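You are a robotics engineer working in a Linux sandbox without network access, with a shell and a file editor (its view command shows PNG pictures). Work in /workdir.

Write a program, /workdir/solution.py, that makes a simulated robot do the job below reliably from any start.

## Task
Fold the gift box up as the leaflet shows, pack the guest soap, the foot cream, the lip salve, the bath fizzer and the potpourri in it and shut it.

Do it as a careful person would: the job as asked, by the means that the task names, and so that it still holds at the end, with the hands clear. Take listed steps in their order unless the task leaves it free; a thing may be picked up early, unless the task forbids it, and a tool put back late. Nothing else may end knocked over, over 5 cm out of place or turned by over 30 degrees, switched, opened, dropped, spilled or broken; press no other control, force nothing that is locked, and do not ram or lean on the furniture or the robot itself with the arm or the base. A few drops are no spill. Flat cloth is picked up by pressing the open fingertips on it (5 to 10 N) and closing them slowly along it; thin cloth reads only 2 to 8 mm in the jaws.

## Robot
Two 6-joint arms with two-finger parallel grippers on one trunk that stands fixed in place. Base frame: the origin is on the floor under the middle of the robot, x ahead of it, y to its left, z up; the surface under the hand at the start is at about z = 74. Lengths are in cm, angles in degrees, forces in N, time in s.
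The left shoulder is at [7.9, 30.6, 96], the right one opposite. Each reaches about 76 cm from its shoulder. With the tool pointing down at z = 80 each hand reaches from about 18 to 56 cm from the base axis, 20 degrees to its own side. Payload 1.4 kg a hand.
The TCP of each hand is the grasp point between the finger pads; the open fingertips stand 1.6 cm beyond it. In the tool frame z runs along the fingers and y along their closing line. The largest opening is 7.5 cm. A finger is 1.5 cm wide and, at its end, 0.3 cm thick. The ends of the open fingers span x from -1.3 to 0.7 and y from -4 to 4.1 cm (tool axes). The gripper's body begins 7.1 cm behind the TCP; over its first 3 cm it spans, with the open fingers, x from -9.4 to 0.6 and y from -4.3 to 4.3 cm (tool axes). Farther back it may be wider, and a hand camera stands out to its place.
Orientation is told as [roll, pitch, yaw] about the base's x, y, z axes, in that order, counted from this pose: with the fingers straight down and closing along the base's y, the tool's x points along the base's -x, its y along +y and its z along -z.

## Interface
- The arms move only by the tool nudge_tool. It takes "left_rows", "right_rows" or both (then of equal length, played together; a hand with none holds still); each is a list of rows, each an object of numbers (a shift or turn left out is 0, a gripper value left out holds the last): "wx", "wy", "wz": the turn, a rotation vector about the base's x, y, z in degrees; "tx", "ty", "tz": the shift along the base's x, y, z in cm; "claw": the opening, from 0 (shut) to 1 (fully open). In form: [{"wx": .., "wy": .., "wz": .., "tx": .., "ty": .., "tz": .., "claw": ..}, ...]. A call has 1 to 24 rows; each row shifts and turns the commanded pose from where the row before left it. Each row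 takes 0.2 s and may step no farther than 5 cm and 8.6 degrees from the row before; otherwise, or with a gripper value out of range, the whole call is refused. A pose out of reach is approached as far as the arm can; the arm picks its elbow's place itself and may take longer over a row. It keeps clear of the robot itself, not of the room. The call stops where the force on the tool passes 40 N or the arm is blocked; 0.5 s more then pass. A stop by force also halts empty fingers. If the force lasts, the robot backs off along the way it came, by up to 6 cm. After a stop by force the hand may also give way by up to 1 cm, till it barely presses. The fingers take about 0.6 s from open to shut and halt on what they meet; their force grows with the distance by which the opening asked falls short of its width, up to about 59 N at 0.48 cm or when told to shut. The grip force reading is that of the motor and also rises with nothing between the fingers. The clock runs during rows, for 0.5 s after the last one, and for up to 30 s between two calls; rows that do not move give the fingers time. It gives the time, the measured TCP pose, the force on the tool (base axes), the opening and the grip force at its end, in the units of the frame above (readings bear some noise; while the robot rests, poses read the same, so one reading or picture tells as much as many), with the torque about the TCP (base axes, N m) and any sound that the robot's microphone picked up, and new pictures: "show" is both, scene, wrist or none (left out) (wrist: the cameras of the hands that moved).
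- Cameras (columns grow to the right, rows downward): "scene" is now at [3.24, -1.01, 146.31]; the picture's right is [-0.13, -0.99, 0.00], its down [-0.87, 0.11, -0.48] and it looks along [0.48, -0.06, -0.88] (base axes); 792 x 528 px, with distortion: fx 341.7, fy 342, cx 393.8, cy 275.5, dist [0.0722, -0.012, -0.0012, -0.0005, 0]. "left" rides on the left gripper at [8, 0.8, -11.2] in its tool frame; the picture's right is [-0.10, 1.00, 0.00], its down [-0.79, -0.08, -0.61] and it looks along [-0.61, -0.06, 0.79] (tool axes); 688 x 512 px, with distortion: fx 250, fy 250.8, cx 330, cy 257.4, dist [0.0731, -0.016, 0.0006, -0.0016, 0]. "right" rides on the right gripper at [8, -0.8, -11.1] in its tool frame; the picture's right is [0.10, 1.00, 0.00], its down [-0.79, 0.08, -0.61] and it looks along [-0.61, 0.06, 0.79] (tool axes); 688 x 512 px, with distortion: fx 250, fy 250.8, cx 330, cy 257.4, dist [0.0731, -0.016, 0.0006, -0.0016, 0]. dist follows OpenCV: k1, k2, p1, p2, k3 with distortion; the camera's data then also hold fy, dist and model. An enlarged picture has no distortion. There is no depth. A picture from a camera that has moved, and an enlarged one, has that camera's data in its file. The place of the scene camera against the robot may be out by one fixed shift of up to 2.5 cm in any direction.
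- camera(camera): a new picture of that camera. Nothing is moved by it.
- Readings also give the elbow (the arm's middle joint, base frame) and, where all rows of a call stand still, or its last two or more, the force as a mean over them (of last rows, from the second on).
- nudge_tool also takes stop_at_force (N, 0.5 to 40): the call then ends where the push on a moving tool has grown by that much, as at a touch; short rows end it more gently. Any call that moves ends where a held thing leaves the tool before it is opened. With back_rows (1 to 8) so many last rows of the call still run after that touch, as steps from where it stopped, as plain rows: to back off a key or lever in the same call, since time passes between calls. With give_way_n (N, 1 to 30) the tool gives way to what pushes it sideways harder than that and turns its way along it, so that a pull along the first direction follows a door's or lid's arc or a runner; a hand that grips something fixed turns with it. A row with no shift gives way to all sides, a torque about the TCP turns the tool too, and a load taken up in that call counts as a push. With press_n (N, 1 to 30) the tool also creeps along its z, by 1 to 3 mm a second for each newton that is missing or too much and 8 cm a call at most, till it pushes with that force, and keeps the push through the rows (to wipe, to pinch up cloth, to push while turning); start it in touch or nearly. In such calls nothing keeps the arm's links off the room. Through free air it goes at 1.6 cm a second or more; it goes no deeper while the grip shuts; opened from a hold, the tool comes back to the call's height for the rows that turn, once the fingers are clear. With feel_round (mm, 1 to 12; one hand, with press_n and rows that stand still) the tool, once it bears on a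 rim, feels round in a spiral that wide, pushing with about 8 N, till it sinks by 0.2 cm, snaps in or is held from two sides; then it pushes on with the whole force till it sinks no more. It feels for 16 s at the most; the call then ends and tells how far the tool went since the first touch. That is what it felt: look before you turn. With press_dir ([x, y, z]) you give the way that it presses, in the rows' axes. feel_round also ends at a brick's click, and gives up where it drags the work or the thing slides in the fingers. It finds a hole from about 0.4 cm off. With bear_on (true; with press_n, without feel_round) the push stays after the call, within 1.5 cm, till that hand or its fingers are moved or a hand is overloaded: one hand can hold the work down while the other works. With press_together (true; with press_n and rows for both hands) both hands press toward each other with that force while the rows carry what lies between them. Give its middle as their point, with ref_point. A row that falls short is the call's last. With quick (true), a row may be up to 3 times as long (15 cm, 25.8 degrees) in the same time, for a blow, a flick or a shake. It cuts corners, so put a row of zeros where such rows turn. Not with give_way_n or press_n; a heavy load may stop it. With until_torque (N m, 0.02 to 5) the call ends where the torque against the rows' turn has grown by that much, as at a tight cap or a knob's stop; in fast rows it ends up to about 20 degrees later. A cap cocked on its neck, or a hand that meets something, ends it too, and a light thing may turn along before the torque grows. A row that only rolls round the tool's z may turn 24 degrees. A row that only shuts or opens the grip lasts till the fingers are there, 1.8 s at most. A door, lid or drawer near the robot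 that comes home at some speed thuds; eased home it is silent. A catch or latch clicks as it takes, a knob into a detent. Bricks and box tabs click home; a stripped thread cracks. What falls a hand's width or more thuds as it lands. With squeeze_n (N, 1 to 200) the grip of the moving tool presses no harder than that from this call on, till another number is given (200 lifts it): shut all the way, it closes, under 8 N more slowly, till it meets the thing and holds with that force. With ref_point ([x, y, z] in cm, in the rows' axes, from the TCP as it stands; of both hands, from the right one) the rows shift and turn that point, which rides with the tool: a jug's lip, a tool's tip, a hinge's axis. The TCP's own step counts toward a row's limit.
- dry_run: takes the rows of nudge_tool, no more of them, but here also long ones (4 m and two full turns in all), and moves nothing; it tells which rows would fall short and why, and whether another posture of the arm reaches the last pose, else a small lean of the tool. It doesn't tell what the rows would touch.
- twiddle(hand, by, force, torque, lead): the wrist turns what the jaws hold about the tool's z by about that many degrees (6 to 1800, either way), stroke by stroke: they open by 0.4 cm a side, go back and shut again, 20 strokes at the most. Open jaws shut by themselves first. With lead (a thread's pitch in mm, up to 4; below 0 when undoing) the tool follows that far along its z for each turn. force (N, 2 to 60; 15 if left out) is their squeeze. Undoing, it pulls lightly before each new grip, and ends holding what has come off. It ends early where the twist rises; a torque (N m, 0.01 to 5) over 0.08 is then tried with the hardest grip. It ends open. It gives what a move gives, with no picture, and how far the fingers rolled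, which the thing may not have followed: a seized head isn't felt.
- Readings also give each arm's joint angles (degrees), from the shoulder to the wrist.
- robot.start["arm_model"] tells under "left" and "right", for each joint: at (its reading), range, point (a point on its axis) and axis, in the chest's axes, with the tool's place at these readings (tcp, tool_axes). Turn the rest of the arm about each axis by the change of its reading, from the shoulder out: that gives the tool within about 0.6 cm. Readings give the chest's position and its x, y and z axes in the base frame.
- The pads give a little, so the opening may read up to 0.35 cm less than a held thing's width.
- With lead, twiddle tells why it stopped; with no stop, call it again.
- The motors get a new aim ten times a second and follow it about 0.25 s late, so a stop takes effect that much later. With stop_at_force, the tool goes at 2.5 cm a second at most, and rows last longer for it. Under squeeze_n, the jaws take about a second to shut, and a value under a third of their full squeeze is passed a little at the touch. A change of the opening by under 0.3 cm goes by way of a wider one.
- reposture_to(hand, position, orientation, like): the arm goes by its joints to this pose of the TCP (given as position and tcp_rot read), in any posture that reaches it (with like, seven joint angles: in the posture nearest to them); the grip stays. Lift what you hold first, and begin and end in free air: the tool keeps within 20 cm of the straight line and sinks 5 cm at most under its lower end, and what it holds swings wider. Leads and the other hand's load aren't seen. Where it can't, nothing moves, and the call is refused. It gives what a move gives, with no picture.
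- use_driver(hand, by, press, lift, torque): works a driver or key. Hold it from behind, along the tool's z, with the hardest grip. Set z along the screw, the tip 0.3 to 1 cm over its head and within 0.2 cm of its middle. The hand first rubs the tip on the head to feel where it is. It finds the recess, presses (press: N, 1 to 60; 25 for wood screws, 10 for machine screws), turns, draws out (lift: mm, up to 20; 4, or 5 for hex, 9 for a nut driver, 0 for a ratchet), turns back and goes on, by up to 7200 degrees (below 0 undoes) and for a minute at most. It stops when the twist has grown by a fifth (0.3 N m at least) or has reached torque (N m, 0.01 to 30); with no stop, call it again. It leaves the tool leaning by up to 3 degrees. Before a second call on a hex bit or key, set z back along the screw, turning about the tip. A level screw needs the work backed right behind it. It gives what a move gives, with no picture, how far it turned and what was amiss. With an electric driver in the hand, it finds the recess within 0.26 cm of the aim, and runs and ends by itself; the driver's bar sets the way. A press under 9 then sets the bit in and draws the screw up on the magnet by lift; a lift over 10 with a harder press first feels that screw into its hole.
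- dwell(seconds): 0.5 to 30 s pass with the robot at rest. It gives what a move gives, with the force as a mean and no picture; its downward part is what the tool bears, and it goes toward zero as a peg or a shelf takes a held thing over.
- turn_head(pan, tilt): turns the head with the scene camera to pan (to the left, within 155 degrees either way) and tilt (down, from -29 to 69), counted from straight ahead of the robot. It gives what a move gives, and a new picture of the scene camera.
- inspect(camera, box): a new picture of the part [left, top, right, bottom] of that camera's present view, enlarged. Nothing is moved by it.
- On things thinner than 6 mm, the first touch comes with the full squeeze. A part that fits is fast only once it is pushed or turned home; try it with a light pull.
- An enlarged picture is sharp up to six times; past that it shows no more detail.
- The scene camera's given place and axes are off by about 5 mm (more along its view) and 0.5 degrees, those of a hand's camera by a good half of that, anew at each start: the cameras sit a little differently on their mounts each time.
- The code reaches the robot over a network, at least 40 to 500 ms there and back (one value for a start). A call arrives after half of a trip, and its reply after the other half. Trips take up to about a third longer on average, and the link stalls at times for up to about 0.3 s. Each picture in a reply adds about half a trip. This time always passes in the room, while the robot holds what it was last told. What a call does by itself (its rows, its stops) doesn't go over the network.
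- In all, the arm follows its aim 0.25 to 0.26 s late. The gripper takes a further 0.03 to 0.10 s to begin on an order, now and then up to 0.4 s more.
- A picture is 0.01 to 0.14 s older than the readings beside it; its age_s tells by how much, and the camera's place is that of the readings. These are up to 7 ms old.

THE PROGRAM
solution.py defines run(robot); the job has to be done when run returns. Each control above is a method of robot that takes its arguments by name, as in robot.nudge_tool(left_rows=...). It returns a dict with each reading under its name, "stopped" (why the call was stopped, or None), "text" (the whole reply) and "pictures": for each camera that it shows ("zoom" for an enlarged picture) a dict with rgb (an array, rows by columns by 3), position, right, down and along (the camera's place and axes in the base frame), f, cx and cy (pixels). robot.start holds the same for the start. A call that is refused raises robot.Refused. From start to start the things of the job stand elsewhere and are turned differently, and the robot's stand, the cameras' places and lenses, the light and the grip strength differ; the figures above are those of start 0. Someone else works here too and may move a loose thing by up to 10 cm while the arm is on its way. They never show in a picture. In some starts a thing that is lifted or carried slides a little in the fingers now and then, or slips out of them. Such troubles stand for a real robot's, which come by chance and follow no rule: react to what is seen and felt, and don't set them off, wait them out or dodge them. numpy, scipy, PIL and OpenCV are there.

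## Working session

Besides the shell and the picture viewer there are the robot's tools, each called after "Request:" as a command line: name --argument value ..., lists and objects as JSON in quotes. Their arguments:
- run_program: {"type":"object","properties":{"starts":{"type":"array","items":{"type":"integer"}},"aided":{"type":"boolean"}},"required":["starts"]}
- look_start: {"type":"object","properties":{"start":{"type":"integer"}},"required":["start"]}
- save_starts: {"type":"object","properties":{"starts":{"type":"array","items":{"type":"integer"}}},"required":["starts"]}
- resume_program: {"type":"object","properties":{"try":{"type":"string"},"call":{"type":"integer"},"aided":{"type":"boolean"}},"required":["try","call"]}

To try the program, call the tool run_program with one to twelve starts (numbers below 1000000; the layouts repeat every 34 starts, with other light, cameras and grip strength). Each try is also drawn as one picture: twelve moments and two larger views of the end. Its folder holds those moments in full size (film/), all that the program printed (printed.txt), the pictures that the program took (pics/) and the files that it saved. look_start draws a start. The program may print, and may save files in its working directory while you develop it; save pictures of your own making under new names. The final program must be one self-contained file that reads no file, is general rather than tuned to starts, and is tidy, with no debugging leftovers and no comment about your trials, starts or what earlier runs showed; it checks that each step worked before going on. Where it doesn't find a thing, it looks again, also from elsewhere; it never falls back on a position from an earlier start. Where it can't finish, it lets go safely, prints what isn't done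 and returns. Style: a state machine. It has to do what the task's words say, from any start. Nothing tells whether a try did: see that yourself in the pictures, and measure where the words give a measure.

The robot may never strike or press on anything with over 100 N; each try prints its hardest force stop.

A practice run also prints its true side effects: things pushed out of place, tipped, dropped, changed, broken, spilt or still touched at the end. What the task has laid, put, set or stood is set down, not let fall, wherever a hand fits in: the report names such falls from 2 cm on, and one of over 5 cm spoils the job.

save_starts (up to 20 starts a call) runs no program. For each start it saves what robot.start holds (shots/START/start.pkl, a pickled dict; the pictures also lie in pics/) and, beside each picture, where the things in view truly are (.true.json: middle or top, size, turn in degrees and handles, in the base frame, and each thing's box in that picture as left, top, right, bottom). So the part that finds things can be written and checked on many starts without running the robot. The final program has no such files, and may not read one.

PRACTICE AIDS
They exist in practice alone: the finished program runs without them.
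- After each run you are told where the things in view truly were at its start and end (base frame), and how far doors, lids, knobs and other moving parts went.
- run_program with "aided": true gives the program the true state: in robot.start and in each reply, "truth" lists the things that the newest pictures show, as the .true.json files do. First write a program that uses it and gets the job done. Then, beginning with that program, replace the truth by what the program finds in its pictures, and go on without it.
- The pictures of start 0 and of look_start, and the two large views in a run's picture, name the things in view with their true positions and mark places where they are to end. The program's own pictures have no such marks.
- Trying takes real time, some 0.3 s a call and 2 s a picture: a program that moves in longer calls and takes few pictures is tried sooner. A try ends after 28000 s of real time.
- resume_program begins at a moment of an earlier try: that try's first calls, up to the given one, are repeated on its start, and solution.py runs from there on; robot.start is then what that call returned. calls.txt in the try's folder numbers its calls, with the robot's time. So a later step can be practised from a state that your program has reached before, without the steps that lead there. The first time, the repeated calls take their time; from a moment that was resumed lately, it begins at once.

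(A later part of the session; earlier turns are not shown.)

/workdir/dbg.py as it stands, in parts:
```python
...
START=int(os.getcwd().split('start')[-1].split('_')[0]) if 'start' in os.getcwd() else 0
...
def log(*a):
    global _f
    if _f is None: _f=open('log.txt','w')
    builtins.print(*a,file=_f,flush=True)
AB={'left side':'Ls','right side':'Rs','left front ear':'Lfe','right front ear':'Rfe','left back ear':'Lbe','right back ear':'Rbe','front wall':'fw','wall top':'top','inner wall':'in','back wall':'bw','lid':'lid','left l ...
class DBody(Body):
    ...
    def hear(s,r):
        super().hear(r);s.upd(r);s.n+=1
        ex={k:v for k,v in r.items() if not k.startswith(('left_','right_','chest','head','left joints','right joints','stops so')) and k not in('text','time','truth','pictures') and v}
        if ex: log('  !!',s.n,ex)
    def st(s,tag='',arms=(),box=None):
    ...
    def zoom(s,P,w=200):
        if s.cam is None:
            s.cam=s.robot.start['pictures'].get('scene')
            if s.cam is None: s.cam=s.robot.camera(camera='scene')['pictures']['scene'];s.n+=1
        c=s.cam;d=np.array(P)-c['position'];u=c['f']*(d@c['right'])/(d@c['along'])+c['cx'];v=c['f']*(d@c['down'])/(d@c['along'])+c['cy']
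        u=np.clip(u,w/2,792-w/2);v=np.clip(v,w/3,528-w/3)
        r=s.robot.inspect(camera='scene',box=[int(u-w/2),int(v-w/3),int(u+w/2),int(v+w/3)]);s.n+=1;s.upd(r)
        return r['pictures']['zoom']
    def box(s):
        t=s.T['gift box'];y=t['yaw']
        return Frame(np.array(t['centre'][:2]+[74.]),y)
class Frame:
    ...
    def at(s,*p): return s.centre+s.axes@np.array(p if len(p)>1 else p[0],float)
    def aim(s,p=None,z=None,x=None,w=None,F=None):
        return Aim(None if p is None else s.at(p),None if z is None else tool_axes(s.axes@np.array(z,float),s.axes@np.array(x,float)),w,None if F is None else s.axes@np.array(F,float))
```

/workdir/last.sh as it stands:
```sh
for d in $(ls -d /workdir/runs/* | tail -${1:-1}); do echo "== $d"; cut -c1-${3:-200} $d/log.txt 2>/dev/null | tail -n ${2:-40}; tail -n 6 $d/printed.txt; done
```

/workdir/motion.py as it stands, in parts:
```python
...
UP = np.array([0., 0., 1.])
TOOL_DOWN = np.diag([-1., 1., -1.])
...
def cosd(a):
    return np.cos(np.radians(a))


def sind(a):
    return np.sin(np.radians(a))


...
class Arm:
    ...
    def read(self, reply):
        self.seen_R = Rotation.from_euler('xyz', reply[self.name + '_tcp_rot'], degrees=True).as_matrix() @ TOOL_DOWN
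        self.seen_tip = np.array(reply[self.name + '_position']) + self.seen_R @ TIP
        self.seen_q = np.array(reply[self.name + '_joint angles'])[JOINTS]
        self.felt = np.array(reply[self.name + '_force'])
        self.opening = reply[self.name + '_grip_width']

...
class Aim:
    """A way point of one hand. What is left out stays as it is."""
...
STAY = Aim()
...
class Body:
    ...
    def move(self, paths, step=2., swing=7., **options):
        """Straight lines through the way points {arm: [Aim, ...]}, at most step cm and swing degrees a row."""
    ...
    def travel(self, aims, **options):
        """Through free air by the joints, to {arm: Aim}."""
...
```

```bash
cd /workdir
cat > solution.py <<'E'
import sys; sys.path.insert(0,'/workdir')
from dbg import *
def run(robot):
    try: main(robot)
    except Trouble as e: log('TROUBLE',e)
def main(robot):
    b=DBody(robot);v=START//34
    park=lambda a:Aim([28,34*a.side,94],TOOL_DOWN)
    b.travel({a:park(a) for a in b.arms})
    N,S=20,13
    if v==0: arm,name,out,cam,H,L,lean,hp=b.left,'right side',[1,0,0],[0,1,0],[8.66,4,.3],5.14,25,[-3,0]
    else: arm,name,out,cam,H,L,lean,hp=b.left,'lid flap',[0,1,0],[-1,0,0],[0,31.57,.3],4.18,0,[0,4]
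    out,cam,H=map(np.array,(out,cam,H))
    def ax(roll):
        up=UP*cosd(roll)-out*sind(roll);return -(up*cosd(lean)+cam*sind(lean)),cam
    def P(roll,g,d,dz=0,**k):
        return f.aim(H-out*d+(out*cosd(roll)+UP*sind(roll))*g/2+UP*dz,*ax(roll),**k)
    def span(roll,d,h):
        return d*cosd(roll)+np.sqrt(max(0,L*L-(h+d*sind(roll))**2))
    f=b.box();b.travel({arm:P(0,7.5,1.6,8,w=7.5)})
    h=0;d=6.7-L;zs=[]
    c=H-out*d+out*3.75
    b.move({arm:[f.aim(c+1.5*UP,*ax(-10))]})
    for r in (-10,-6,-2,2,6,-10,6):
        b.move({arm:[f.aim(c+UP*(.065*abs(r+2)-.15),*ax(r),F=-8*UP),STAY]},step=.4);zs.append(arm.seen_tip[2]-74)
        o=f.axes.T@arm.seen_R[:,1];log('lev',r,round(np.degrees(np.arcsin(o[2]*np.sign(o@out))),1),round(zs[-1],2))
    r0=-2+(zs[-2]-zs[-1])/.134;log('r0',r0)
    b.move({arm:[P(r0,7.5,d),Aim(width=6.5,force=-N*UP)]},step=.4,squeeze_n=S)
    b.move({arm:[Aim(width=0),STAY]},show='wrist');b.st('sq',[arm],f)
    d=max(0,arm.opening+.15-L)
    for rr in ((5,10,15,20),(25,30)):
        b.move({arm:[P(r,span(r,d,h),d) for r in rr]},show='wrist');b.st(rr[-1],[arm],f)
    g=arm.opening
    b.move({arm:[P(30,g,d,w=g+.5),P(30,7.5,d,w=7.5,F=-4*UP)]},step=.3)
    b.move({arm:[Aim(force=0*UP),P(30,7.5,d,1),P(0,7.5,d,.7)]});b.st('back',[arm],f)
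    if b.T[name]['now']<10: return
    f=b.box();ho=b.right
    def Q(a,F=0):
        u=out*cosd(a)+UP*sind(a);n=UP*cosd(a)-out*sind(a)
        p=H+u*L-UP*1.1 if a<90 else H+u*(L-1.1)
        return f.aim(p+out*.45,*ax(0),0,n*F if a>60 else F*(.5*UP-out*.87))
    b.move({arm:[P(0,7.5,d,4),f.aim(H+out*(L+1)+4*UP,w=0),STAY,f.aim(H+out*(L+1)+.3*UP)]})
    b.travel({ho:f.aim(hp+[6],[0,.7,-1],[-1,0,0],0)});b.move({ho:[f.aim(hp+[1.3])]});b.move({ho:[f.aim(hp+[.2]),Aim(force=-17*UP)]},step=.4)
    a0=b.T[name]['now'];F=4;hist=[(a0,0)]
    b.move({arm:[Q(a0),Q(a0,3)]})
    for a in (40,60,80,100,120,140,155,170,180):
        f=b.box();n=UP*cosd(a)-out*sind(a);F+=.7
        for it in range(2):
            b.move({arm:[Q(a,F),STAY],ho:[f.aim(F=out*max(0,F*sind(a)-4)-17*UP)]},step=.7)
            F=np.clip(-(f.axes@n)@arm.felt,0,22)
        b.st(a,[arm],f);hist.append((a,F))
    b.zoom(f.at(H))
    b.move({arm:[Q(a,F*max(0,(a-100)/80)) for a,F in hist[::-1] if a>=60],ho:[Aim(force=-15*UP)]});b.st('rel')
    b.hear(robot.dwell(seconds=20));b.st('wait')
E
```

```text
(no output)
```

Request:
run_program --starts '[1,35]' --aided true

```text
start 1: the program ran to its end; ended at 93 s after 42 calls; force stops 0; side effects: gift is still touched; picture: runs/017_start1/film.png
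truly, at the start (base frame, cm): gift box middle [37.3, 1.4, 74.1], turned 5.0 degrees; guest soap middle [28.0, -28.6, 75.0], turned 35.0 degrees; gift box inside top [37.3, 1.6, 74.3], turned 5.0 degrees; foot cream middle [46.4, -26.6, 75.0], turned -51.0 degrees; lip salve middle [44.1, -41.9, 74.8], turned 8.0 degrees; bath fizzer middle [41.1, 45.9, 75.0], turned -169.0 degrees; potpourri middle [58.6, 37.3, 75.0], turned 101.0 degrees; gift box lid flap middle [34.3, 35.0, 74.1], turned to 0.0 degrees (shut 90.0, open 0.0); gift box lid middle [35.3, 24.3, 74.1], turned to 0.0 degrees (shut 90.0, open 0.0); gift box right lid wing middle [45.4, 25.5, 74.1], turned to 0.0 degrees (shut 90.0, open 0.0); gift box left lid wing middle [25.1, 23.7, 74.1], turned to 0.0 degrees (shut 90.0, open 0.0); gift box inner wall middle [38.8, -15.9, 74.1], turned to 0.0 degrees (shut 90.0, open 0.0); gift box back wall middle [36.2, 13.1, 74.1], turned to -0.0 degrees (shut 90.0, open 0.0); gift box left front ear middle [27.1, -11.2, 74.1], turned to -0.0 degrees (shut 90.0, open 0.0); gift box wall top middle [38.5, -13.1, 74.1], turned to -0.0 degrees (shut 90.0, open 0.0); gift box right back ear middle [47.4, 14.1, 74.1], turned to 0.0 degrees (shut 90.0, open 0.0)
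truly, at the end (base frame, cm): gift box middle [38.5, 1.2, 74.1], turned 6.0 degrees; guest soap middle [28.0, -28.6, 75.0], turned 35.0 degrees; gift box inside top [38.5, 1.4, 74.3], turned 6.0 degrees; foot cream middle [46.4, -26.6, 75.0], turned -51.0 degrees; bath fizzer middle [41.1, 45.9, 75.0], turned -169.0 degrees; potpourri middle [58.6, 37.3, 75.0], turned 101.0 degrees; gift box right side middle [49.7, 2.5, 74.4], turned to 6.5 degrees (shut 90.0, open 0.0); gift box left side middle [27.4, 0.0, 74.2], turned to 0.1 degrees (shut 90.0, open 0.0); gift box right back ear middle [48.3, 14.1, 74.4], turned to 0.2 degrees (shut 90.0, open 0.0); gift box front wall middle [39.9, -10.4, 74.2], turned to 0.2 degrees (shut 90.0, open 0.0); gift box left front ear middle [28.7, -11.7, 74.2], turned to 0.0 degrees (shut 90.0, open 0.0); gift box back wall middle [37.2, 12.9, 74.2], turned to 0.1 degrees (shut 90.0, open 0.0); gift box wall top middle [40.2, -13.3, 74.2], turned to 0.1 degrees (shut 90.0, open 0.0); gift box left back ear middle [26.1, 11.6, 74.2], turned to 0.1 degrees (shut 90.0, open 0.0); gift box inner wall middle [40.5, -16.1, 74.2], turned to 0.1 degrees (shut 90.0, open 0.0); gift box right front ear middle [51.0, -9.2, 74.4], turned to 0.0 degrees (shut 90.0, open 0.0)
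truly, parts that move: gift box lid flap turns from 90 (shut) to 0 (open) degrees: 0 at the start, 0 to 0 on the way, 0 at the end; gift box lid turns from 90 (shut) to 0 (open) degrees: 0 at the start, -0.2 to 0 on the way, -0 at the end; gift box right lid wing turns from 90 (shut) to 0 (open) degrees: 0 at the start, 0 to 0 on the way, 0 at the end; gift box left lid wing turns from 90 (shut) to 0 (open) degrees: 0 at the start, 0 to 0 on the way, 0 at the end; gift box inner wall turns from 90 (shut) to 0 (open) degrees: 0 at the start, 0 to 0.1 on the way, 0.1 at the end; gift box back wall turns from 90 (shut) to 0 (open) degrees: -0 at the start, -0 to 1 on the way, 0.1 at the end; gift box left front ear turns from 90 (shut) to 0 (open) degrees: -0 at the start, -0 to -0 on the way, 0 at the end; gift box wall top turns from 90 (shut) to 0 (open) degrees: -0 at the start, -0 to 0.1 on the way, 0.1 at the end

start 35: the program ran to its end; ended at 33 s after 16 calls; force stops 0; side effects: none; picture: runs/017_start35/film.png
truly, at the start (base frame, cm): gift box middle [37.3, 1.4, 74.1], turned 5.0 degrees; guest soap middle [28.0, -28.6, 75.0], turned 35.0 degrees; gift box inside top [37.3, 1.6, 74.3], turned 5.0 degrees; foot cream middle [46.4, -26.6, 75.0], turned -51.0 degrees; lip salve middle [44.1, -41.9, 74.8], turned 8.0 degrees; bath fizzer middle [41.1, 45.9, 75.0], turned -169.0 degrees; potpourri middle [58.6, 37.3, 75.0], turned 101.0 degrees; gift box lid flap middle [34.3, 35.0, 74.1], turned to 0.0 degrees (shut 90.0, open 0.0); gift box lid middle [35.3, 24.3, 74.1], turned to 0.0 degrees (shut 90.0, open 0.0); gift box right lid wing middle [45.4, 25.5, 74.1], turned to 0.0 degrees (shut 90.0, open 0.0); gift box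 left lid wing middle [25.1, 23.7, 74.1], turned to 0.0 degrees (shut 90.0, open 0.0); gift box inner wall middle [38.8, -15.9, 74.1], turned to 0.0 degrees (shut 90.0, open 0.0); gift box back wall middle [36.2, 13.1, 74.1], turned to -0.0 degrees (shut 90.0, open 0.0); gift box left front ear middle [27.1, -11.2, 74.1], turned to -0.0 degrees (shut 90.0, open 0.0); gift box right back ear middle [47.4, 14.1, 74.1], turned to 0.0 degrees (shut 90.0, open 0.0); gift box wall top middle [38.5, -13.1, 74.1], turned to -0.0 degrees (shut 90.0, open 0.0)
truly, at the end (base frame, cm): gift box middle [37.3, 1.9, 74.2], turned 5.0 degrees; guest soap middle [28.0, -28.6, 75.0], turned 35.0 degrees; gift box inside top [37.3, 2.1, 74.3], turned 5.0 degrees; foot cream middle [46.4, -26.6, 75.0], turned -51.0 degrees; lip salve middle [44.1, -41.9, 74.8], turned 8.0 degrees; bath fizzer middle [41.1, 45.9, 75.0], turned -169.0 degrees; potpourri middle [58.6, 37.3, 75.0], turned 101.0 degrees; gift box lid flap middle [34.5, 35.5, 74.3], turned to 3.5 degrees (shut 90.0, open 0.0); gift box lid middle [35.4, 24.8, 74.1], turned to 0.0 degrees (shut 90.0, open 0.0); gift box left lid wing middle [25.2, 24.3, 74.2], turned to 0.1 degrees (shut 90.0, open 0.0); gift box right lid wing middle [45.5, 26.0, 74.2], turned to 0.1 degrees (shut 90.0, open 0.0); gift box back wall middle [36.3, 13.6, 74.2], turned to -0.0 degrees (shut 90.0, open 0.0); gift box left back ear middle [25.2, 12.6, 74.2], turned to 0.1 degrees (shut 90.0, open 0.0); gift box right back ear middle [47.5, 14.5, 74.2], turned to -0.0 degrees (shut 90.0, open 0.0); gift box inner wall middle [38.7, -15.5, 74.2], turned to 0.0 degrees (shut 90.0, open 0.0); gift box left front ear middle [27.1, -10.7, 74.2],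 turned to 0.0 degrees (shut 90.0, open 0.0)
truly, parts that move: gift box lid flap turns from 90 (shut) to 0 (open) degrees: 0 at the start, 0 to 3.5 on the way, 3.5 at the end; gift box lid turns from 90 (shut) to 0 (open) degrees: 0 at the start, 0 to 0 on the way, 0 at the end; gift box right lid wing turns from 90 (shut) to 0 (open) degrees: 0 at the start, 0 to 0.1 on the way, 0.1 at the end; gift box left lid wing turns from 90 (shut) to 0 (open) degrees: 0 at the start, 0 to 0.1 on the way, 0.1 at the end; gift box inner wall turns from 90 (shut) to 0 (open) degrees: 0 at the start, 0 to 0 on the way, 0 at the end; gift box back wall turns from 90 (shut) to 0 (open) degrees: -0 at the start, -0 to -0 on the way, -0 at the end; gift box left front ear turns from 90 (shut) to 0 (open) degrees: -0 at the start, -0 to -0 on the way, 0 at the end; gift box right back ear turns from 90 (shut) to 0 (open) degrees: 0 at the start, 0 to 0 on the way, -0 at the end
```

```bash
cd /workdir && sh last.sh 2 40 200
```

```text
== /workdir/runs/017_start1
lev -10 -10.0 1.26
lev -6 -6.3 1.09
lev -2 -2.5 0.86
lev 2 0.6 0.88
lev 6 4.0 1.16
lev -10 -9.5 1.2
lev 6 4.2 1.17
r0 -1.7760309436722495
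[12] sq l:[11. 4.4 0.4] e[0.1 0.4 0.2] r[2 0 0] F[-1 1 22] w5.4 box[37.5, 1.4, 74.1]5
[13] 20 l:[10. 4.3 1.4] e[-0.8 0.3 0.1] r[0 3 0] F[4 -1 22] w5.3 box[37.5, 1.4, 74.1]5 Rs=22
[14] 30 l:[9.5 4.2 1.8] e[-1.1 0.2 0.1] r[0 3 1] F[2 0 25] w5.2 box[37.5, 1.4, 74.1]5 Rs=32
[16] back l:[11.9 4. 1.2] e[-0.1 -0. 0.2] r[0 0 0] F[-9 3 1] w7.4 box[37.5, 1.4, 74.1]5 Rs=11
[23] 40 l:[9.9 4.1 2.1] e[-3.1 0.1 -0.4] r[1 6 0] F[6 -2 -2] w0.0 box[38.5, 1.2, 74.1]6 Rs=6
[25] 60 l:[6. 4. 3.6] e[-5.7 0. -0. ] r[1 11 -1] F[-2 1 -2] w0.0 box[38.5, 1.2, 74.1]6 Rs=6
[27] 80 l:[7.3 4.4 3.4] e[-2.7 0.4 -0.8] r[2 6 0] F[6 -2 -2] w0.0 box[38.5, 1.2, 74.1]6 Rs=6
[29] 100 l:[3.8 4.9 2.7] e[-4.6 0.9 -1.6] r[3 10 0] F[-1 0 -2] w0.0 box[38.5, 1.2, 74.1]6 Rs=6
[31] 120 l:[4.9 4.7 2.7] e[-2.2 0.7 -1.1] r[2 4 0] F[4 -3 -1] w0.0 box[38.5, 1.2, 74.1]6 Rs=6
[33] 140 l:[4.5 4.7 1.8] e[-1.5 0.7 -1.1] r[2 3 0] F[4 -3 -3] w0.0 box[38.5, 1.2, 74.1]6 Rs=6
[35] 155 l:[5. 4.2 1.4] e[-0.4 0.2 -0.6] r[0 1 0] F[3 -1 -1] w0.0 box[38.5, 1.2, 74.1]6 Rs=6
[37] 170 l:[5. 4.2 1. ] e[-0.2 0.2 0. ] r[1 1 0] F[1 1 5] w0.0 box[38.5, 1.2, 74.1]6 Rs=6
[39] 180 l:[4.9 4.3 0.8] e[-0.2 0.3 0.5] r[1 1 0] F[2 1 17] w0.0 box[38.5, 1.2, 74.1]6 Rs=6
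[41] rel box[38.5, 1.2, 74.1]6 Rs=6
[42] wait box[38.5, 1.2, 74.1]6 Rs=6
== /workdir/runs/017_start35
lev -10 -9.7 0.48
lev -6 -6.0 0.25
lev -2 -2.3 -0.02
lev 2 1.2 0.26
lev 6 4.9 0.49
lev -10 -9.3 0.48
lev 6 4.7 0.45
r0 -1.8123604221762395
[12] sq l:[-0.2 32.7 -0.2] e[-0.2 -0.1 -0.4] r[-1 0 0] F[0 0 19] w6.7 box[37.3, 1.5, 74.2]5
[13] 20 l:[-0.2 31.3 0.6] e[-0.2 -0.7 -0.8] r[-3 1 1] F[1 2 15] w4.8 box[37.3, 1.6, 74.2]5 flap=4
[14] 30 l:[-0.3 30.2 0.3] e[-0.3 -1.4 -1.5] r[-5 0 2] F[-5 2 16] w2.4 box[37.3, 1.9, 74.2]5 flap=4
[16] back l:[-0.2 32.6 0.9] e[-0.2 -0.1 -0.1] r[0 0 0] F[-2 -1 2] w7.5 box[37.3, 1.9, 74.2]5 flap=4
```

```bash
cd /workdir && python3 - <<'E'
from PIL import Image
import glob,numpy as np
ims=[]
for r in ('017_start35','017_start1'):
    fs=sorted(glob.glob(f'runs/{r}/pics/*left.png'))[1:3]
    ims.append(np.hstack([np.array(Image.open(f).convert('RGB').crop((200,170,460,330)).resize((780,480),Image.LANCZOS)) for f in fs]))
Image.fromarray(np.vstack(ims)).save('pics/m.png')
E
```

```text
(no output)
```

View /workdir/pics/m.png

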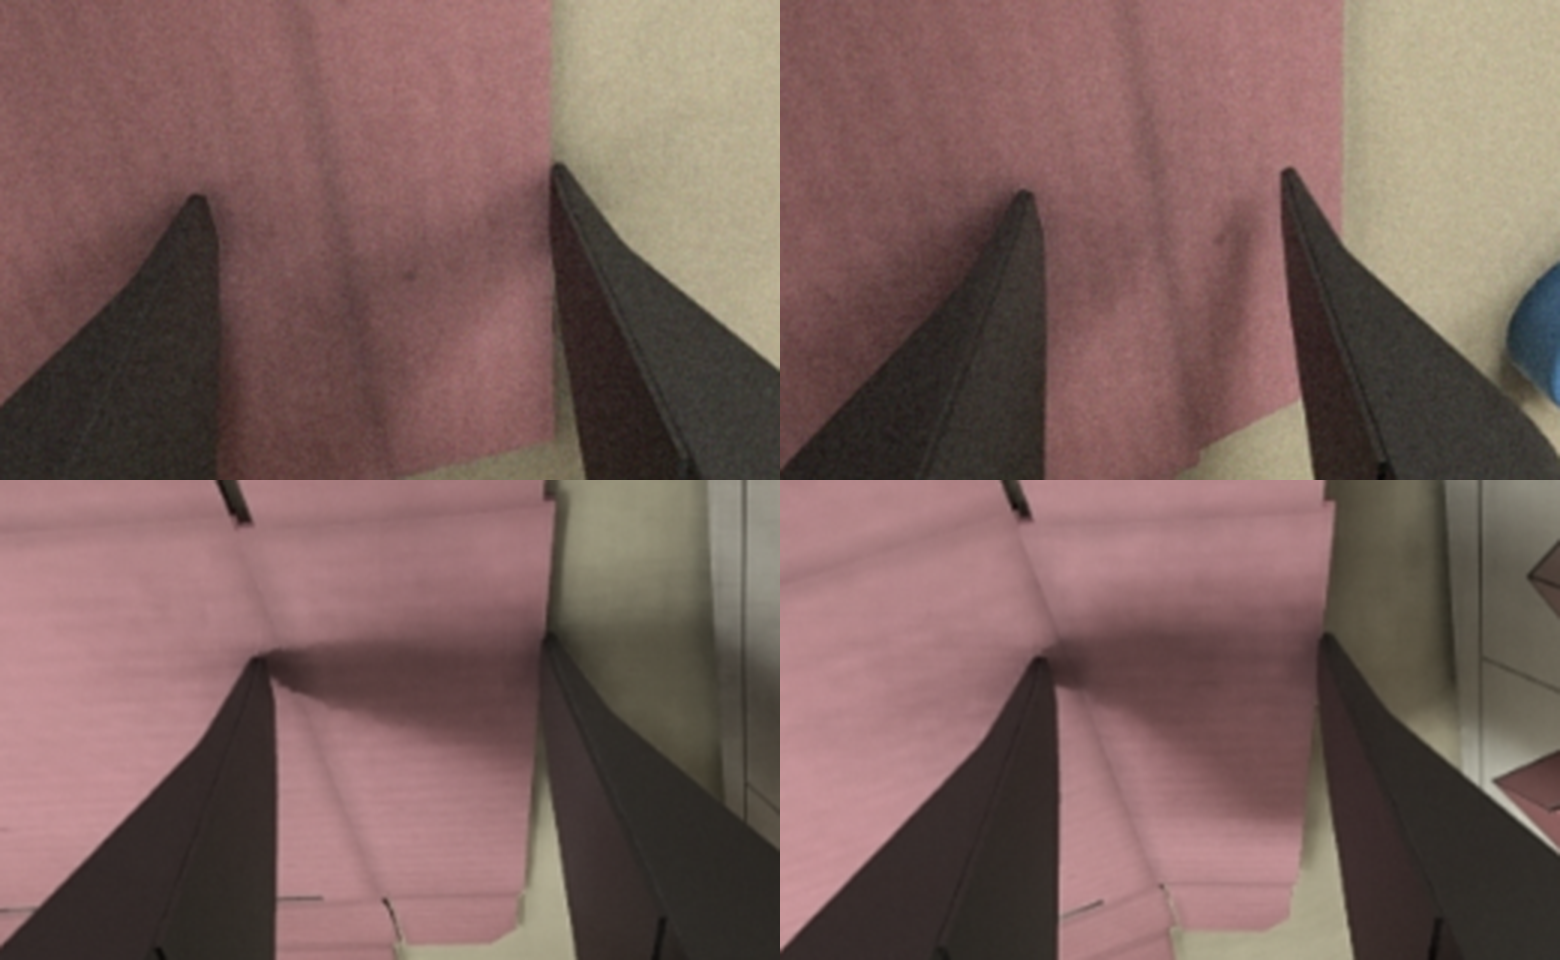

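```bash
cd /workdir && cat > solution.py <<'E'
import sys; sys.path.insert(0,'/workdir')
from dbg import *
def run(robot):
    try: main(robot)
    except Trouble as e: log('TROUBLE',e)
def main(robot):
    b=DBody(robot)
    arm,name,out,cam,H,L,lean,hp=b.right,'left side',[-1,0,0],[0,-1,0],[-8.66,-3,.3],5.14,15,[3,0]
    out,cam,H=map(np.array,(out,cam,H))
    def ax(roll):
        up=UP*cosd(roll)-out*sind(roll);return -(up*cosd(lean)+cam*sind(lean)),cam
    f=b.box();ho=b.left
    def Q(a,F=0):
        u=out*cosd(a)+UP*sind(a);n=UP*cosd(a)-out*sind(a)
        p=H+u*L-UP*1.1 if a<90 else H+u*(L-1.1)
        return f.aim(p+out*.45+.3*UP,*ax(0),0,n*F)
    b.move({arm:[f.aim(H+out*3+9*UP,*ax(0),w=0),STAY,f.aim(H+out*3+4*UP)]})
    b.travel({ho:f.aim(hp+[8],[0,-.6,-1],[-1,0,0],0)});b.move({ho:[f.aim(hp+[1.5])]});b.move({ho:[f.aim(hp+[.4]),Aim(force=-17*UP)]},step=.4)
    a0=b.T[name]['now'];F=0;hist=[(a0,0)]
    b.move({arm:[Q(a0)]});b.st('',[arm,ho],f)
    for a in (90,110,130,145,160,170,180):
        f=b.box();n=UP*cosd(a)-out*sind(a);F+=1.5
        for it in range(2):
            b.move({arm:[Q(a,F),STAY],ho:[f.aim(F=out*max(0,F*sind(a)-4)-17*UP)]},step=.7)
            F=np.clip(-(f.axes@n)@arm.felt,0,24)
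        b.st(f'{a} F={F:.1f}',[arm],f);hist.append((a,F))
    b.move({arm:[Q(180,25),STAY]},show='wrist');b.st('25N',[arm],f)
    b.move({arm:[Q(a,F*max(0,(a-100)/80)) for a,F in hist[::-1] if a>=60],ho:[Aim(force=-15*UP)]});b.st('rel')
    b.hear(robot.dwell(seconds=20));b.st('wait')
E
```

```text
(no output)
```

Request:
resume_program --try "016_start1" --call 25 --aided true

```text
start 1: the program ran to its end; ended at 125 s after 22 calls; force stops 0; side effects: gift is still touched; gift left side is still touched; picture: runs/018_start1/film.png
truly, at the start (base frame, cm): gift box middle [37.3, 1.4, 74.1], turned 5.0 degrees; guest soap middle [28.0, -28.6, 75.0], turned 35.0 degrees; gift box inside top [37.3, 1.6, 74.3], turned 5.0 degrees; foot cream middle [46.4, -26.6, 75.0], turned -51.0 degrees; lip salve middle [44.1, -41.9, 74.8], turned 8.0 degrees; bath fizzer middle [41.1, 45.9, 75.0], turned -169.0 degrees; potpourri middle [58.6, 37.3, 75.0], turned 101.0 degrees; gift box lid flap middle [34.3, 35.0, 74.1], turned to 0.0 degrees (shut 90.0, open 0.0); gift box lid middle [35.3, 24.3, 74.1], turned to 0.0 degrees (shut 90.0, open 0.0); gift box right lid wing middle [45.4, 25.5, 74.1], turned to 0.0 degrees (shut 90.0, open 0.0); gift box left lid wing middle [25.1, 23.7, 74.1], turned to 0.0 degrees (shut 90.0, open 0.0); gift box inner wall middle [38.8, -15.9, 74.1], turned to 0.0 degrees (shut 90.0, open 0.0); gift box back wall middle [36.2, 13.1, 74.1], turned to -0.0 degrees (shut 90.0, open 0.0); gift box left front ear middle [27.1, -11.2, 74.1], turned to -0.0 degrees (shut 90.0, open 0.0); gift box wall top middle [38.5, -13.1, 74.1], turned to -0.0 degrees (shut 90.0, open 0.0); gift box right back ear middle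 [47.4, 14.1, 74.1], turned to 0.0 degrees (shut 90.0, open 0.0)
truly, at the end (base frame, cm): gift box middle [38.7, 2.3, 74.1], turned 4.0 degrees; guest soap middle [28.0, -28.6, 75.0], turned 35.0 degrees; gift box inside top [38.7, 2.5, 74.3], turned 4.0 degrees; bath fizzer middle [41.1, 45.9, 75.0], turned -169.0 degrees; potpourri middle [58.6, 37.3, 75.0], turned 101.0 degrees; gift box left side middle [28.9, 1.5, 76.4], turned to 63.3 degrees (shut 90.0, open 0.0); gift box left front ear middle [29.8, -10.2, 76.4], turned to -1.0 degrees (shut 90.0, open 0.0); gift box right side middle [49.9, 3.2, 74.2], turned to 0.5 degrees (shut 90.0, open 0.0); gift box back wall middle [37.8, 14.0, 74.1], turned to 0.1 degrees (shut 90.0, open 0.0); gift box right back ear middle [48.9, 14.8, 74.2], turned to 0.1 degrees (shut 90.0, open 0.0); gift box front wall middle [39.6, -9.4, 74.2], turned to 0.2 degrees (shut 90.0, open 0.0); gift box wall top middle [39.8, -12.3, 74.2], turned to 0.1 degrees (shut 90.0, open 0.0); gift box right front ear middle [50.8, -8.5, 74.2], turned to 0.8 degrees (shut 90.0, open 0.0); gift box left back ear middle [28.0, 13.2, 76.4], turned to -1.0 degrees (shut 90.0, open 0.0); gift box inner wall middle [40.0, -15.1, 74.2], turned to 0.0 degrees (shut 90.0, open 0.0); gift box lid middle [36.9, 25.2, 74.2], turned to -0.1 degrees (shut 90.0, open 0.0)
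truly, parts that move: gift box lid flap turns from 90 (shut) to 0 (open) degrees: 0 at the start, 0 to 0 on the way, 0 at the end; gift box lid turns from 90 (shut) to 0 (open) degrees: 0 at the start, -0.1 to 0 on the way, -0.1 at the end; gift box right lid wing turns from 90 (shut) to 0 (open) degrees: 0 at the start, 0 to 0 on the way, 0 at the end; gift box left lid wing turns from 90 (shut) to 0 (open) degrees: 0 at the start, 0 to 0.1 on the way, 0.1 at the end; gift box inner wall turns from 90 (shut) to 0 (open) degrees: 0 at the start, 0 to 0 on the way, 0 at the end; gift box back wall turns from 90 (shut) to 0 (open) degrees: -0 at the start, -0.7 to 0.1 on the way, 0.1 at the end; gift box left front ear turns from 90 (shut) to 0 (open) degrees: -0 at the start, -2.6 to 0.1 on the way, -1 at the end; gift box wall top turns from 90 (shut) to 0 (open) degrees: -0 at the start, -0 to 0.1 on the way, 0.1 at the end
```

```bash
cd /workdir && sh last.sh 1 40 200
```

```text
== /workdir/runs/018_start1
[5] r:[-10.9 -3.1 4.7] e[-0.3 -0.1 0.3] r[-1 0 0] F[-5 -3 1] w0.0 l:[3. -0.1 0.5] e[-0. -0.1 0.1] r[1 0 1] F[-2 1 20] w0.0 box[38.7, 2.3, 74.1]4 Ls=74 Lfe=-1 Lbe=-1
[7] 90 F=5.0 r:[-5. -2.2 5.9] e[4.1 0.8 1.3] r[2 -9 -1] F[-5 -4 0] w0.0 box[38.7, 2.3, 74.1]4 Ls=75 Lfe=-1
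[9] 110 F=1.4 r:[-5.2 -2.7 5.2] e[2.5 0.3 0.8] r[1 -6 0] F[-1 -2 1] w0.0 box[38.7, 2.3, 74.1]4 Ls=73 Lfe=-1
[11] 130 F=3.7 r:[-5.3 -3. 3.9] e[1.3 -0. 0.2] r[0 -3 0] F[-4 -3 1] w0.0 box[38.7, 2.3, 74.1]4 Ls=73 Lfe=-1
[13] 145 F=1.9 r:[-5. -3.2 2.8] e[0.8 -0.2 -0.1] r[0 -2 0] F[-3 -2 0] w0.0 box[38.7, 2.3, 74.1]4 Ls=73 Lfe=-1
[15] 160 F=2.3 r:[-5.1 -3.2 1.8] e[0.2 -0.2 -0.1] r[0 -1 0] F[-4 -2 1] w0.0 box[38.7, 2.3, 74.1]4 Ls=73 Lfe=-1
[17] 170 F=0.7 r:[-5.2 -3.3 1.1] e[-0.1 -0.3 -0.2] r[0 0 0] F[-2 -2 0] w0.0 box[38.7, 2.3, 74.1]4 Ls=73 Lfe=-1
[19] 180 F=2.4 r:[-5.2 -3.1 0.7] e[-0.1 -0.1 0.1] r[0 0 0] F[-1 0 2] w0.0 box[38.7, 2.3, 74.1]4 Ls=73 Lfe=-1
[20] 25N r:[-5.6 -3.4 0.3] e[-0.5 -0.4 -0.3] r[-1 0 0] F[0 1 23] w0.0 box[38.7, 2.3, 74.1]4 Ls=73 Lfe=-1
[21] rel box[38.7, 2.3, 74.1]4 Ls=64 Lfe=-1 Lbe=-1
[22] wait box[38.7, 2.3, 74.1]4 Ls=63 Lfe=-1 Lbe=-1
```

```bash
cd /workdir && python3 - <<'E'
s=open('solution.py').read()
i=s.index("    for a in (90,110");
s=s[:i].replace('1.1','1.6')+'''    for a in (90,110,130,145,160,170,180):
        b.move({arm:[Q(a,0),STAY]},step=.7);b.st(f'{a}',[arm],f)
    for F in (3,6,10,15,22):
        b.move({arm:[Q(180,F),STAY]},show='wrist' if F>20 else 'none');b.st(f'{F}N',[arm],f)
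    for a in (180,160,140,120,100,80,60):
        b.move({arm:[Q(a,0),STAY]},step=.7);b.st(f'{a}',[arm],f)
    b.hear(robot.dwell(seconds=20));b.st('wait')
'''
open('solution.py','w').write(s)
E
```

```text
(no output)
```

Request:
resume_program --try "016_start1" --call 25 --aided true

```text
start 1: the program ran to its end; ended at 94 s after 16 calls; force stops 1, the hardest at 40 N; side effects: gift is still touched; gift left side is still touched; picture: runs/019_start1/film.png
truly, at the start (base frame, cm): gift box middle [37.3, 1.4, 74.1], turned 5.0 degrees; guest soap middle [28.0, -28.6, 75.0], turned 35.0 degrees; gift box inside top [37.3, 1.6, 74.3], turned 5.0 degrees; foot cream middle [46.4, -26.6, 75.0], turned -51.0 degrees; lip salve middle [44.1, -41.9, 74.8], turned 8.0 degrees; bath fizzer middle [41.1, 45.9, 75.0], turned -169.0 degrees; potpourri middle [58.6, 37.3, 75.0], turned 101.0 degrees; gift box lid flap middle [34.3, 35.0, 74.1], turned to 0.0 degrees (shut 90.0, open 0.0); gift box lid middle [35.3, 24.3, 74.1], turned to 0.0 degrees (shut 90.0, open 0.0); gift box right lid wing middle [45.4, 25.5, 74.1], turned to 0.0 degrees (shut 90.0, open 0.0); gift box left lid wing middle [25.1, 23.7, 74.1], turned to 0.0 degrees (shut 90.0, open 0.0); gift box inner wall middle [38.8, -15.9, 74.1], turned to 0.0 degrees (shut 90.0, open 0.0); gift box back wall middle [36.2, 13.1, 74.1], turned to -0.0 degrees (shut 90.0, open 0.0); gift box left front ear middle [27.1, -11.2, 74.1], turned to -0.0 degrees (shut 90.0, open 0.0); gift box wall top middle [38.5, -13.1, 74.1], turned to -0.0 degrees (shut 90.0, open 0.0); gift box right back ear middle [47.4, 14.1, 74.1], turned to 0.0 degrees (shut 90.0, open 0.0)
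truly, at the end (base frame, cm): gift box middle [39.5, 2.4, 74.1], turned 6.0 degrees; guest soap middle [28.0, -28.6, 75.0], turned 35.0 degrees; gift box inside top [39.5, 2.6, 74.3], turned 6.0 degrees; foot cream middle [46.4, -26.6, 75.0], turned -51.0 degrees; bath fizzer middle [41.1, 45.9, 75.0], turned -169.0 degrees; potpourri middle [58.6, 37.3, 75.0], turned 101.0 degrees; gift box left side middle [31.5, 1.6, 76.6], turned to 104.0 degrees (shut 90.0, open 0.0); gift box left front ear middle [32.7, -10.1, 76.6], turned to -1.0 degrees (shut 90.0, open 0.0); gift box right side middle [50.7, 3.6, 74.2], turned to 0.5 degrees (shut 90.0, open 0.0); gift box back wall middle [38.3, 14.1, 74.2], turned to -0.0 degrees (shut 90.0, open 0.0); gift box front wall middle [40.8, -9.2, 74.2], turned to 0.2 degrees (shut 90.0, open 0.0); gift box wall top middle [41.1, -12.1, 74.2], turned to 0.1 degrees (shut 90.0, open 0.0); gift box right back ear middle [49.4, 15.2, 74.2], turned to 0.1 degrees (shut 90.0, open 0.0); gift box left back ear middle [30.3, 13.2, 76.6], turned to -1.0 degrees (shut 90.0, open 0.0); gift box right front ear middle [51.9, -8.1, 74.2], turned to 0.9 degrees (shut 90.0, open 0.0); gift box inner wall middle [41.4, -14.9, 74.2], turned to 0.0 degrees (shut 90.0, open 0.0)
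truly, parts that move: gift box lid flap turns from 90 (shut) to 0 (open) degrees: 0 at the start, 0 to 0 on the way, 0 at the end; gift box lid turns from 90 (shut) to 0 (open) degrees: 0 at the start, 0 to 0 on the way, 0 at the end; gift box right lid wing turns from 90 (shut) to 0 (open) degrees: 0 at the start, 0 to 0 on the way, 0 at the end; gift box left lid wing turns from 90 (shut) to 0 (open) degrees: 0 at the start, 0 to 0.1 on the way, 0.1 at the end; gift box inner wall turns from 90 (shut) to 0 (open) degrees: 0 at the start, 0 to 0 on the way, 0 at the end; gift box back wall turns from 90 (shut) to 0 (open) degrees: -0 at the start, -0 to 0.1 on the way, -0 at the end; gift box left front ear turns from 90 (shut) to 0 (open) degrees: -0 at the start, -5.7 to -0 on the way, -1 at the end; gift box wall top turns from 90 (shut) to 0 (open) degrees: -0 at the start, -0 to 0.1 on the way, 0.1 at the end
```

```bash
cd /workdir && sh last.sh 1 40 200
```

```text
== /workdir/runs/019_start1
[5] r:[-11. -3.1 4.1] e[-0.4 -0.1 0.2] r[-1 0 0] F[-5 -5 1] w0.0 l:[2.9 -0.1 0.5] e[-0.1 -0.1 0.1] r[1 0 1] F[-2 1 19] w0.0 box[38.7, 2.3, 74.1]4 Ls=74 Lfe=-1 Lbe=-1
[6] 90 r:[-10. -3.2 4.3] e[-0.9 -0.2 0.2] r[-1 1 0] F[-4 -1 0] w0.0 box[38.7, 2.3, 74.1]4 Ls=84 Lfe=-1 Lbe=-1
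[7] 110 r:[-9. -3.2 4.3] e[-1.1 -0.2 0.4] r[-1 1 0] F[-5 -3 1] w0.0 box[38.7, 2.3, 74.1]4 Ls=96 Lfe=-1 Lbe=-1
[8] 130 r:[-8.2 -3.2 3.8] e[-1.3 -0.2 0.5] r[0 2 0] F[-3 1 2] w0.0 box[38.7, 2.3, 74.1]4 Ls=107 Lfe=-1 Lbe=-1
[9] 145 r:[-7.6 -3.2 3.3] e[-1.4 -0.2 0.7] r[0 2 0] F[-5 -2 3] w0.0 box[38.7, 2.3, 74.1]4 Ls=119 Lfe=-1 Lbe=-1
[10] 160 r:[-7. -3.2 2.8] e[-1.2 -0.2 0.9] r[0 2 0] F[-6 -3 6] w0.0 box[38.7, 2.3, 74.1]4 Ls=135 Lfe=-1 Lbe=-1
[11] 170 r:[-7. -3.2 2.6] e[-1.4 -0.2 1.4] r[0 2 0] F[-6 -4 8] w0.0 box[38.7, 2.3, 74.1]4 Ls=136 Lfe=-2 Lbe=-2
[12] 180 r:[-7.2 -3.2 2.3] e[-1.6 -0.2 1.7] r[0 3 0] F[-6 -2 10] w0.0 box[38.7, 2.3, 74.1]4 Ls=136 Lfe=-3 Lbe=-3
[13] 3N r:[-7.2 -3.1 2.2] e[-1.6 -0.1 1.6] r[0 3 0] F[-7 -4 15] w0.0 box[38.7, 2.3, 74.1]4 Ls=138 Lfe=-6 Lbe=-6
[14] 6N r:[-8.3 -3.6 1.2] e[-2.8 -0.6 0.6] r[-1 5 0] F[-3 0 11] w0.0 box[38.7, 2.3, 74.1]4 Ls=134 Lfe=-1 Lbe=-1
[15] 10N r:[-8.4 -3.6 1.2] e[-2.8 -0.6 0.6] r[-1 6 0] F[-4 0 14] w0.0 box[38.7, 2.3, 74.1]4 Ls=134 Lfe=-1 Lbe=-1
  !! 16 {'stopped': 'stopped in row 3 (right hand): the force on the tool passed its limit at 40 N (the readings are from after the stop); the commanded pose is now the measured one', 'stopped in row 
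TROUBLE stopped in row 3 (right hand): the force on the tool passed its limit at 40 N (the readings are from after the stop); the commanded pose is now the measured one
```

```bash
cd /workdir
cat > solution.py <<'E'
import sys; sys.path.insert(0,'/workdir')
from dbg import *
def run(robot):
    try: main(robot)
    except Trouble as e: log('TROUBLE',e)
def main(robot):
    b=DBody(robot);v=START//34
    park=lambda a:Aim([28,34*a.side,94],TOOL_DOWN)
    b.travel({a:park(a) for a in b.arms})
    N,S=18,12
    if v==0: arm,name,out,cam,H,L,lean,hp=b.right,'left side',[-1,0,0],[0,-1,0],[-8.66,-4,.3],5.14,15,[1,2]
    if v==1: arm,name,out,cam,H,L,lean,hp=b.left,'lid flap',[0,1,0],[-1,0,0],[0,31.57,.3],4.18,0,[0,4]
    if v==2: arm,name,out,cam,H,L,lean,hp=b.left,'right lid wing',[1,0,0],[0,1,0],[8.2,23,.3],4.3,10,[-2,16]
    ho=b.left if arm is b.right else b.right
    out,cam,H=map(np.array,(out,cam,H));H=H+UP*1.6*sind(lean)
    def ax(roll):
        up=UP*cosd(roll)-out*sind(roll);return -(up*cosd(lean)+cam*sind(lean)),cam
    def P(roll,g,d,dz=0,**k):
        return f.aim(H-out*d+(out*cosd(roll)+UP*sind(roll))*g/2+UP*dz,*ax(roll),**k)
    def span(roll,d,h):
        return d*cosd(roll)+np.sqrt(max(0,L*L-(h+d*sind(roll))**2))
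    f=b.box();b.travel({arm:P(0,7.5,1.6,8,w=7.5)})
    for top in (16,30,30):
        f=b.box();a0=b.T[name]['now'];h=L*sind(a0);d=(6.7 if a0>3 else L+1.3)-L*cosd(a0)
        b.move({arm:[P(-2.5,7.5,d,1.)]})
        b.move({arm:[P(-2.5,7.5,d),Aim(force=-6*UP),Aim(width=d+L*cosd(a0)-.2,force=-N*UP)]},step=.4,squeeze_n=S)
        b.move({arm:[Aim(width=0),STAY]})
        d=max(0,arm.opening+.15-L*cosd(a0))
        b.move({arm:[P(r,span(r,d,h),d) for r in np.linspace(0,top,6)]});b.st(f'{top} d={d:.1f}',[arm],f)
        g=arm.opening
        b.move({arm:[P(top,g,d,w=g+.5),P(top,7.5,d,w=7.5,F=-4*UP)]},step=.3)
        b.move({arm:[Aim(force=0*UP),P(top,7.5,d,1),P(0,7.5,d,.7)]});b.st('back')
    if b.T[name]['now']<20: return
    f=b.box()
    def G(a,r=2.,w=None,F=None):
        u=out*cosd(a)+UP*sind(a);return f.aim(H-.15*UP+u*r,*ax(a-90),w,F)
    b.move({arm:[G(80)]});b.move({arm:[Aim(width=0),STAY,STAY]},squeeze_n=40);b.st('grip',[arm],f)
    b.move({arm:[G(x,w=0,F=-3*UP) for x in np.linspace(80,120,6)]});b.st('120',[arm],f)
    b.move({arm:[G(105,F=0*UP),G(85),G(80,w=5),STAY,STAY,G(90,9)]});b.st('rel');f=b.box()
    def Q(a,F=0):
        u=out*cosd(a)+UP*sind(a);n=UP*cosd(a)-out*sind(a)
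        p=H+u*L-UP*1.3 if a<90 else H+u*(L-1.3)
        return f.aim(p+out*.45,*ax(0),0,n*F)
    b.move({arm:[f.aim(H+out*4+8*UP,*ax(0),w=0),STAY,f.aim(H+out*4+2.5*UP)]})
    b.travel({ho:f.aim(hp+[8],[0,-.7*ho.side,-1],[-1,0,0],0)});b.move({ho:[f.aim(hp+[1.5])]});b.move({ho:[f.aim(hp+[.4]),Aim(force=-15*UP)]},step=.4)
    for top,F,wait in ([(140,7,0),(140,7,30),(140,7,0),(140,7,0)] if v==0 else [(140,7,0),(165,9,0),(180,12,0),(180,12,20)]):
        A=np.linspace(60,top,9);path=[Q(a,F*max(0,(a-85)/(top-85))) for a in A]
        b.move({arm:path+[STAY]},step=.7);b.st(top,[arm],f)
        if wait: b.hear(robot.dwell(seconds=wait))
        b.move({arm:path[::-1]+[Q(45)]},step=.7);b.st('rel')
    b.hear(robot.dwell(seconds=20));b.st('wait')
E
```

```text
(no output)
```

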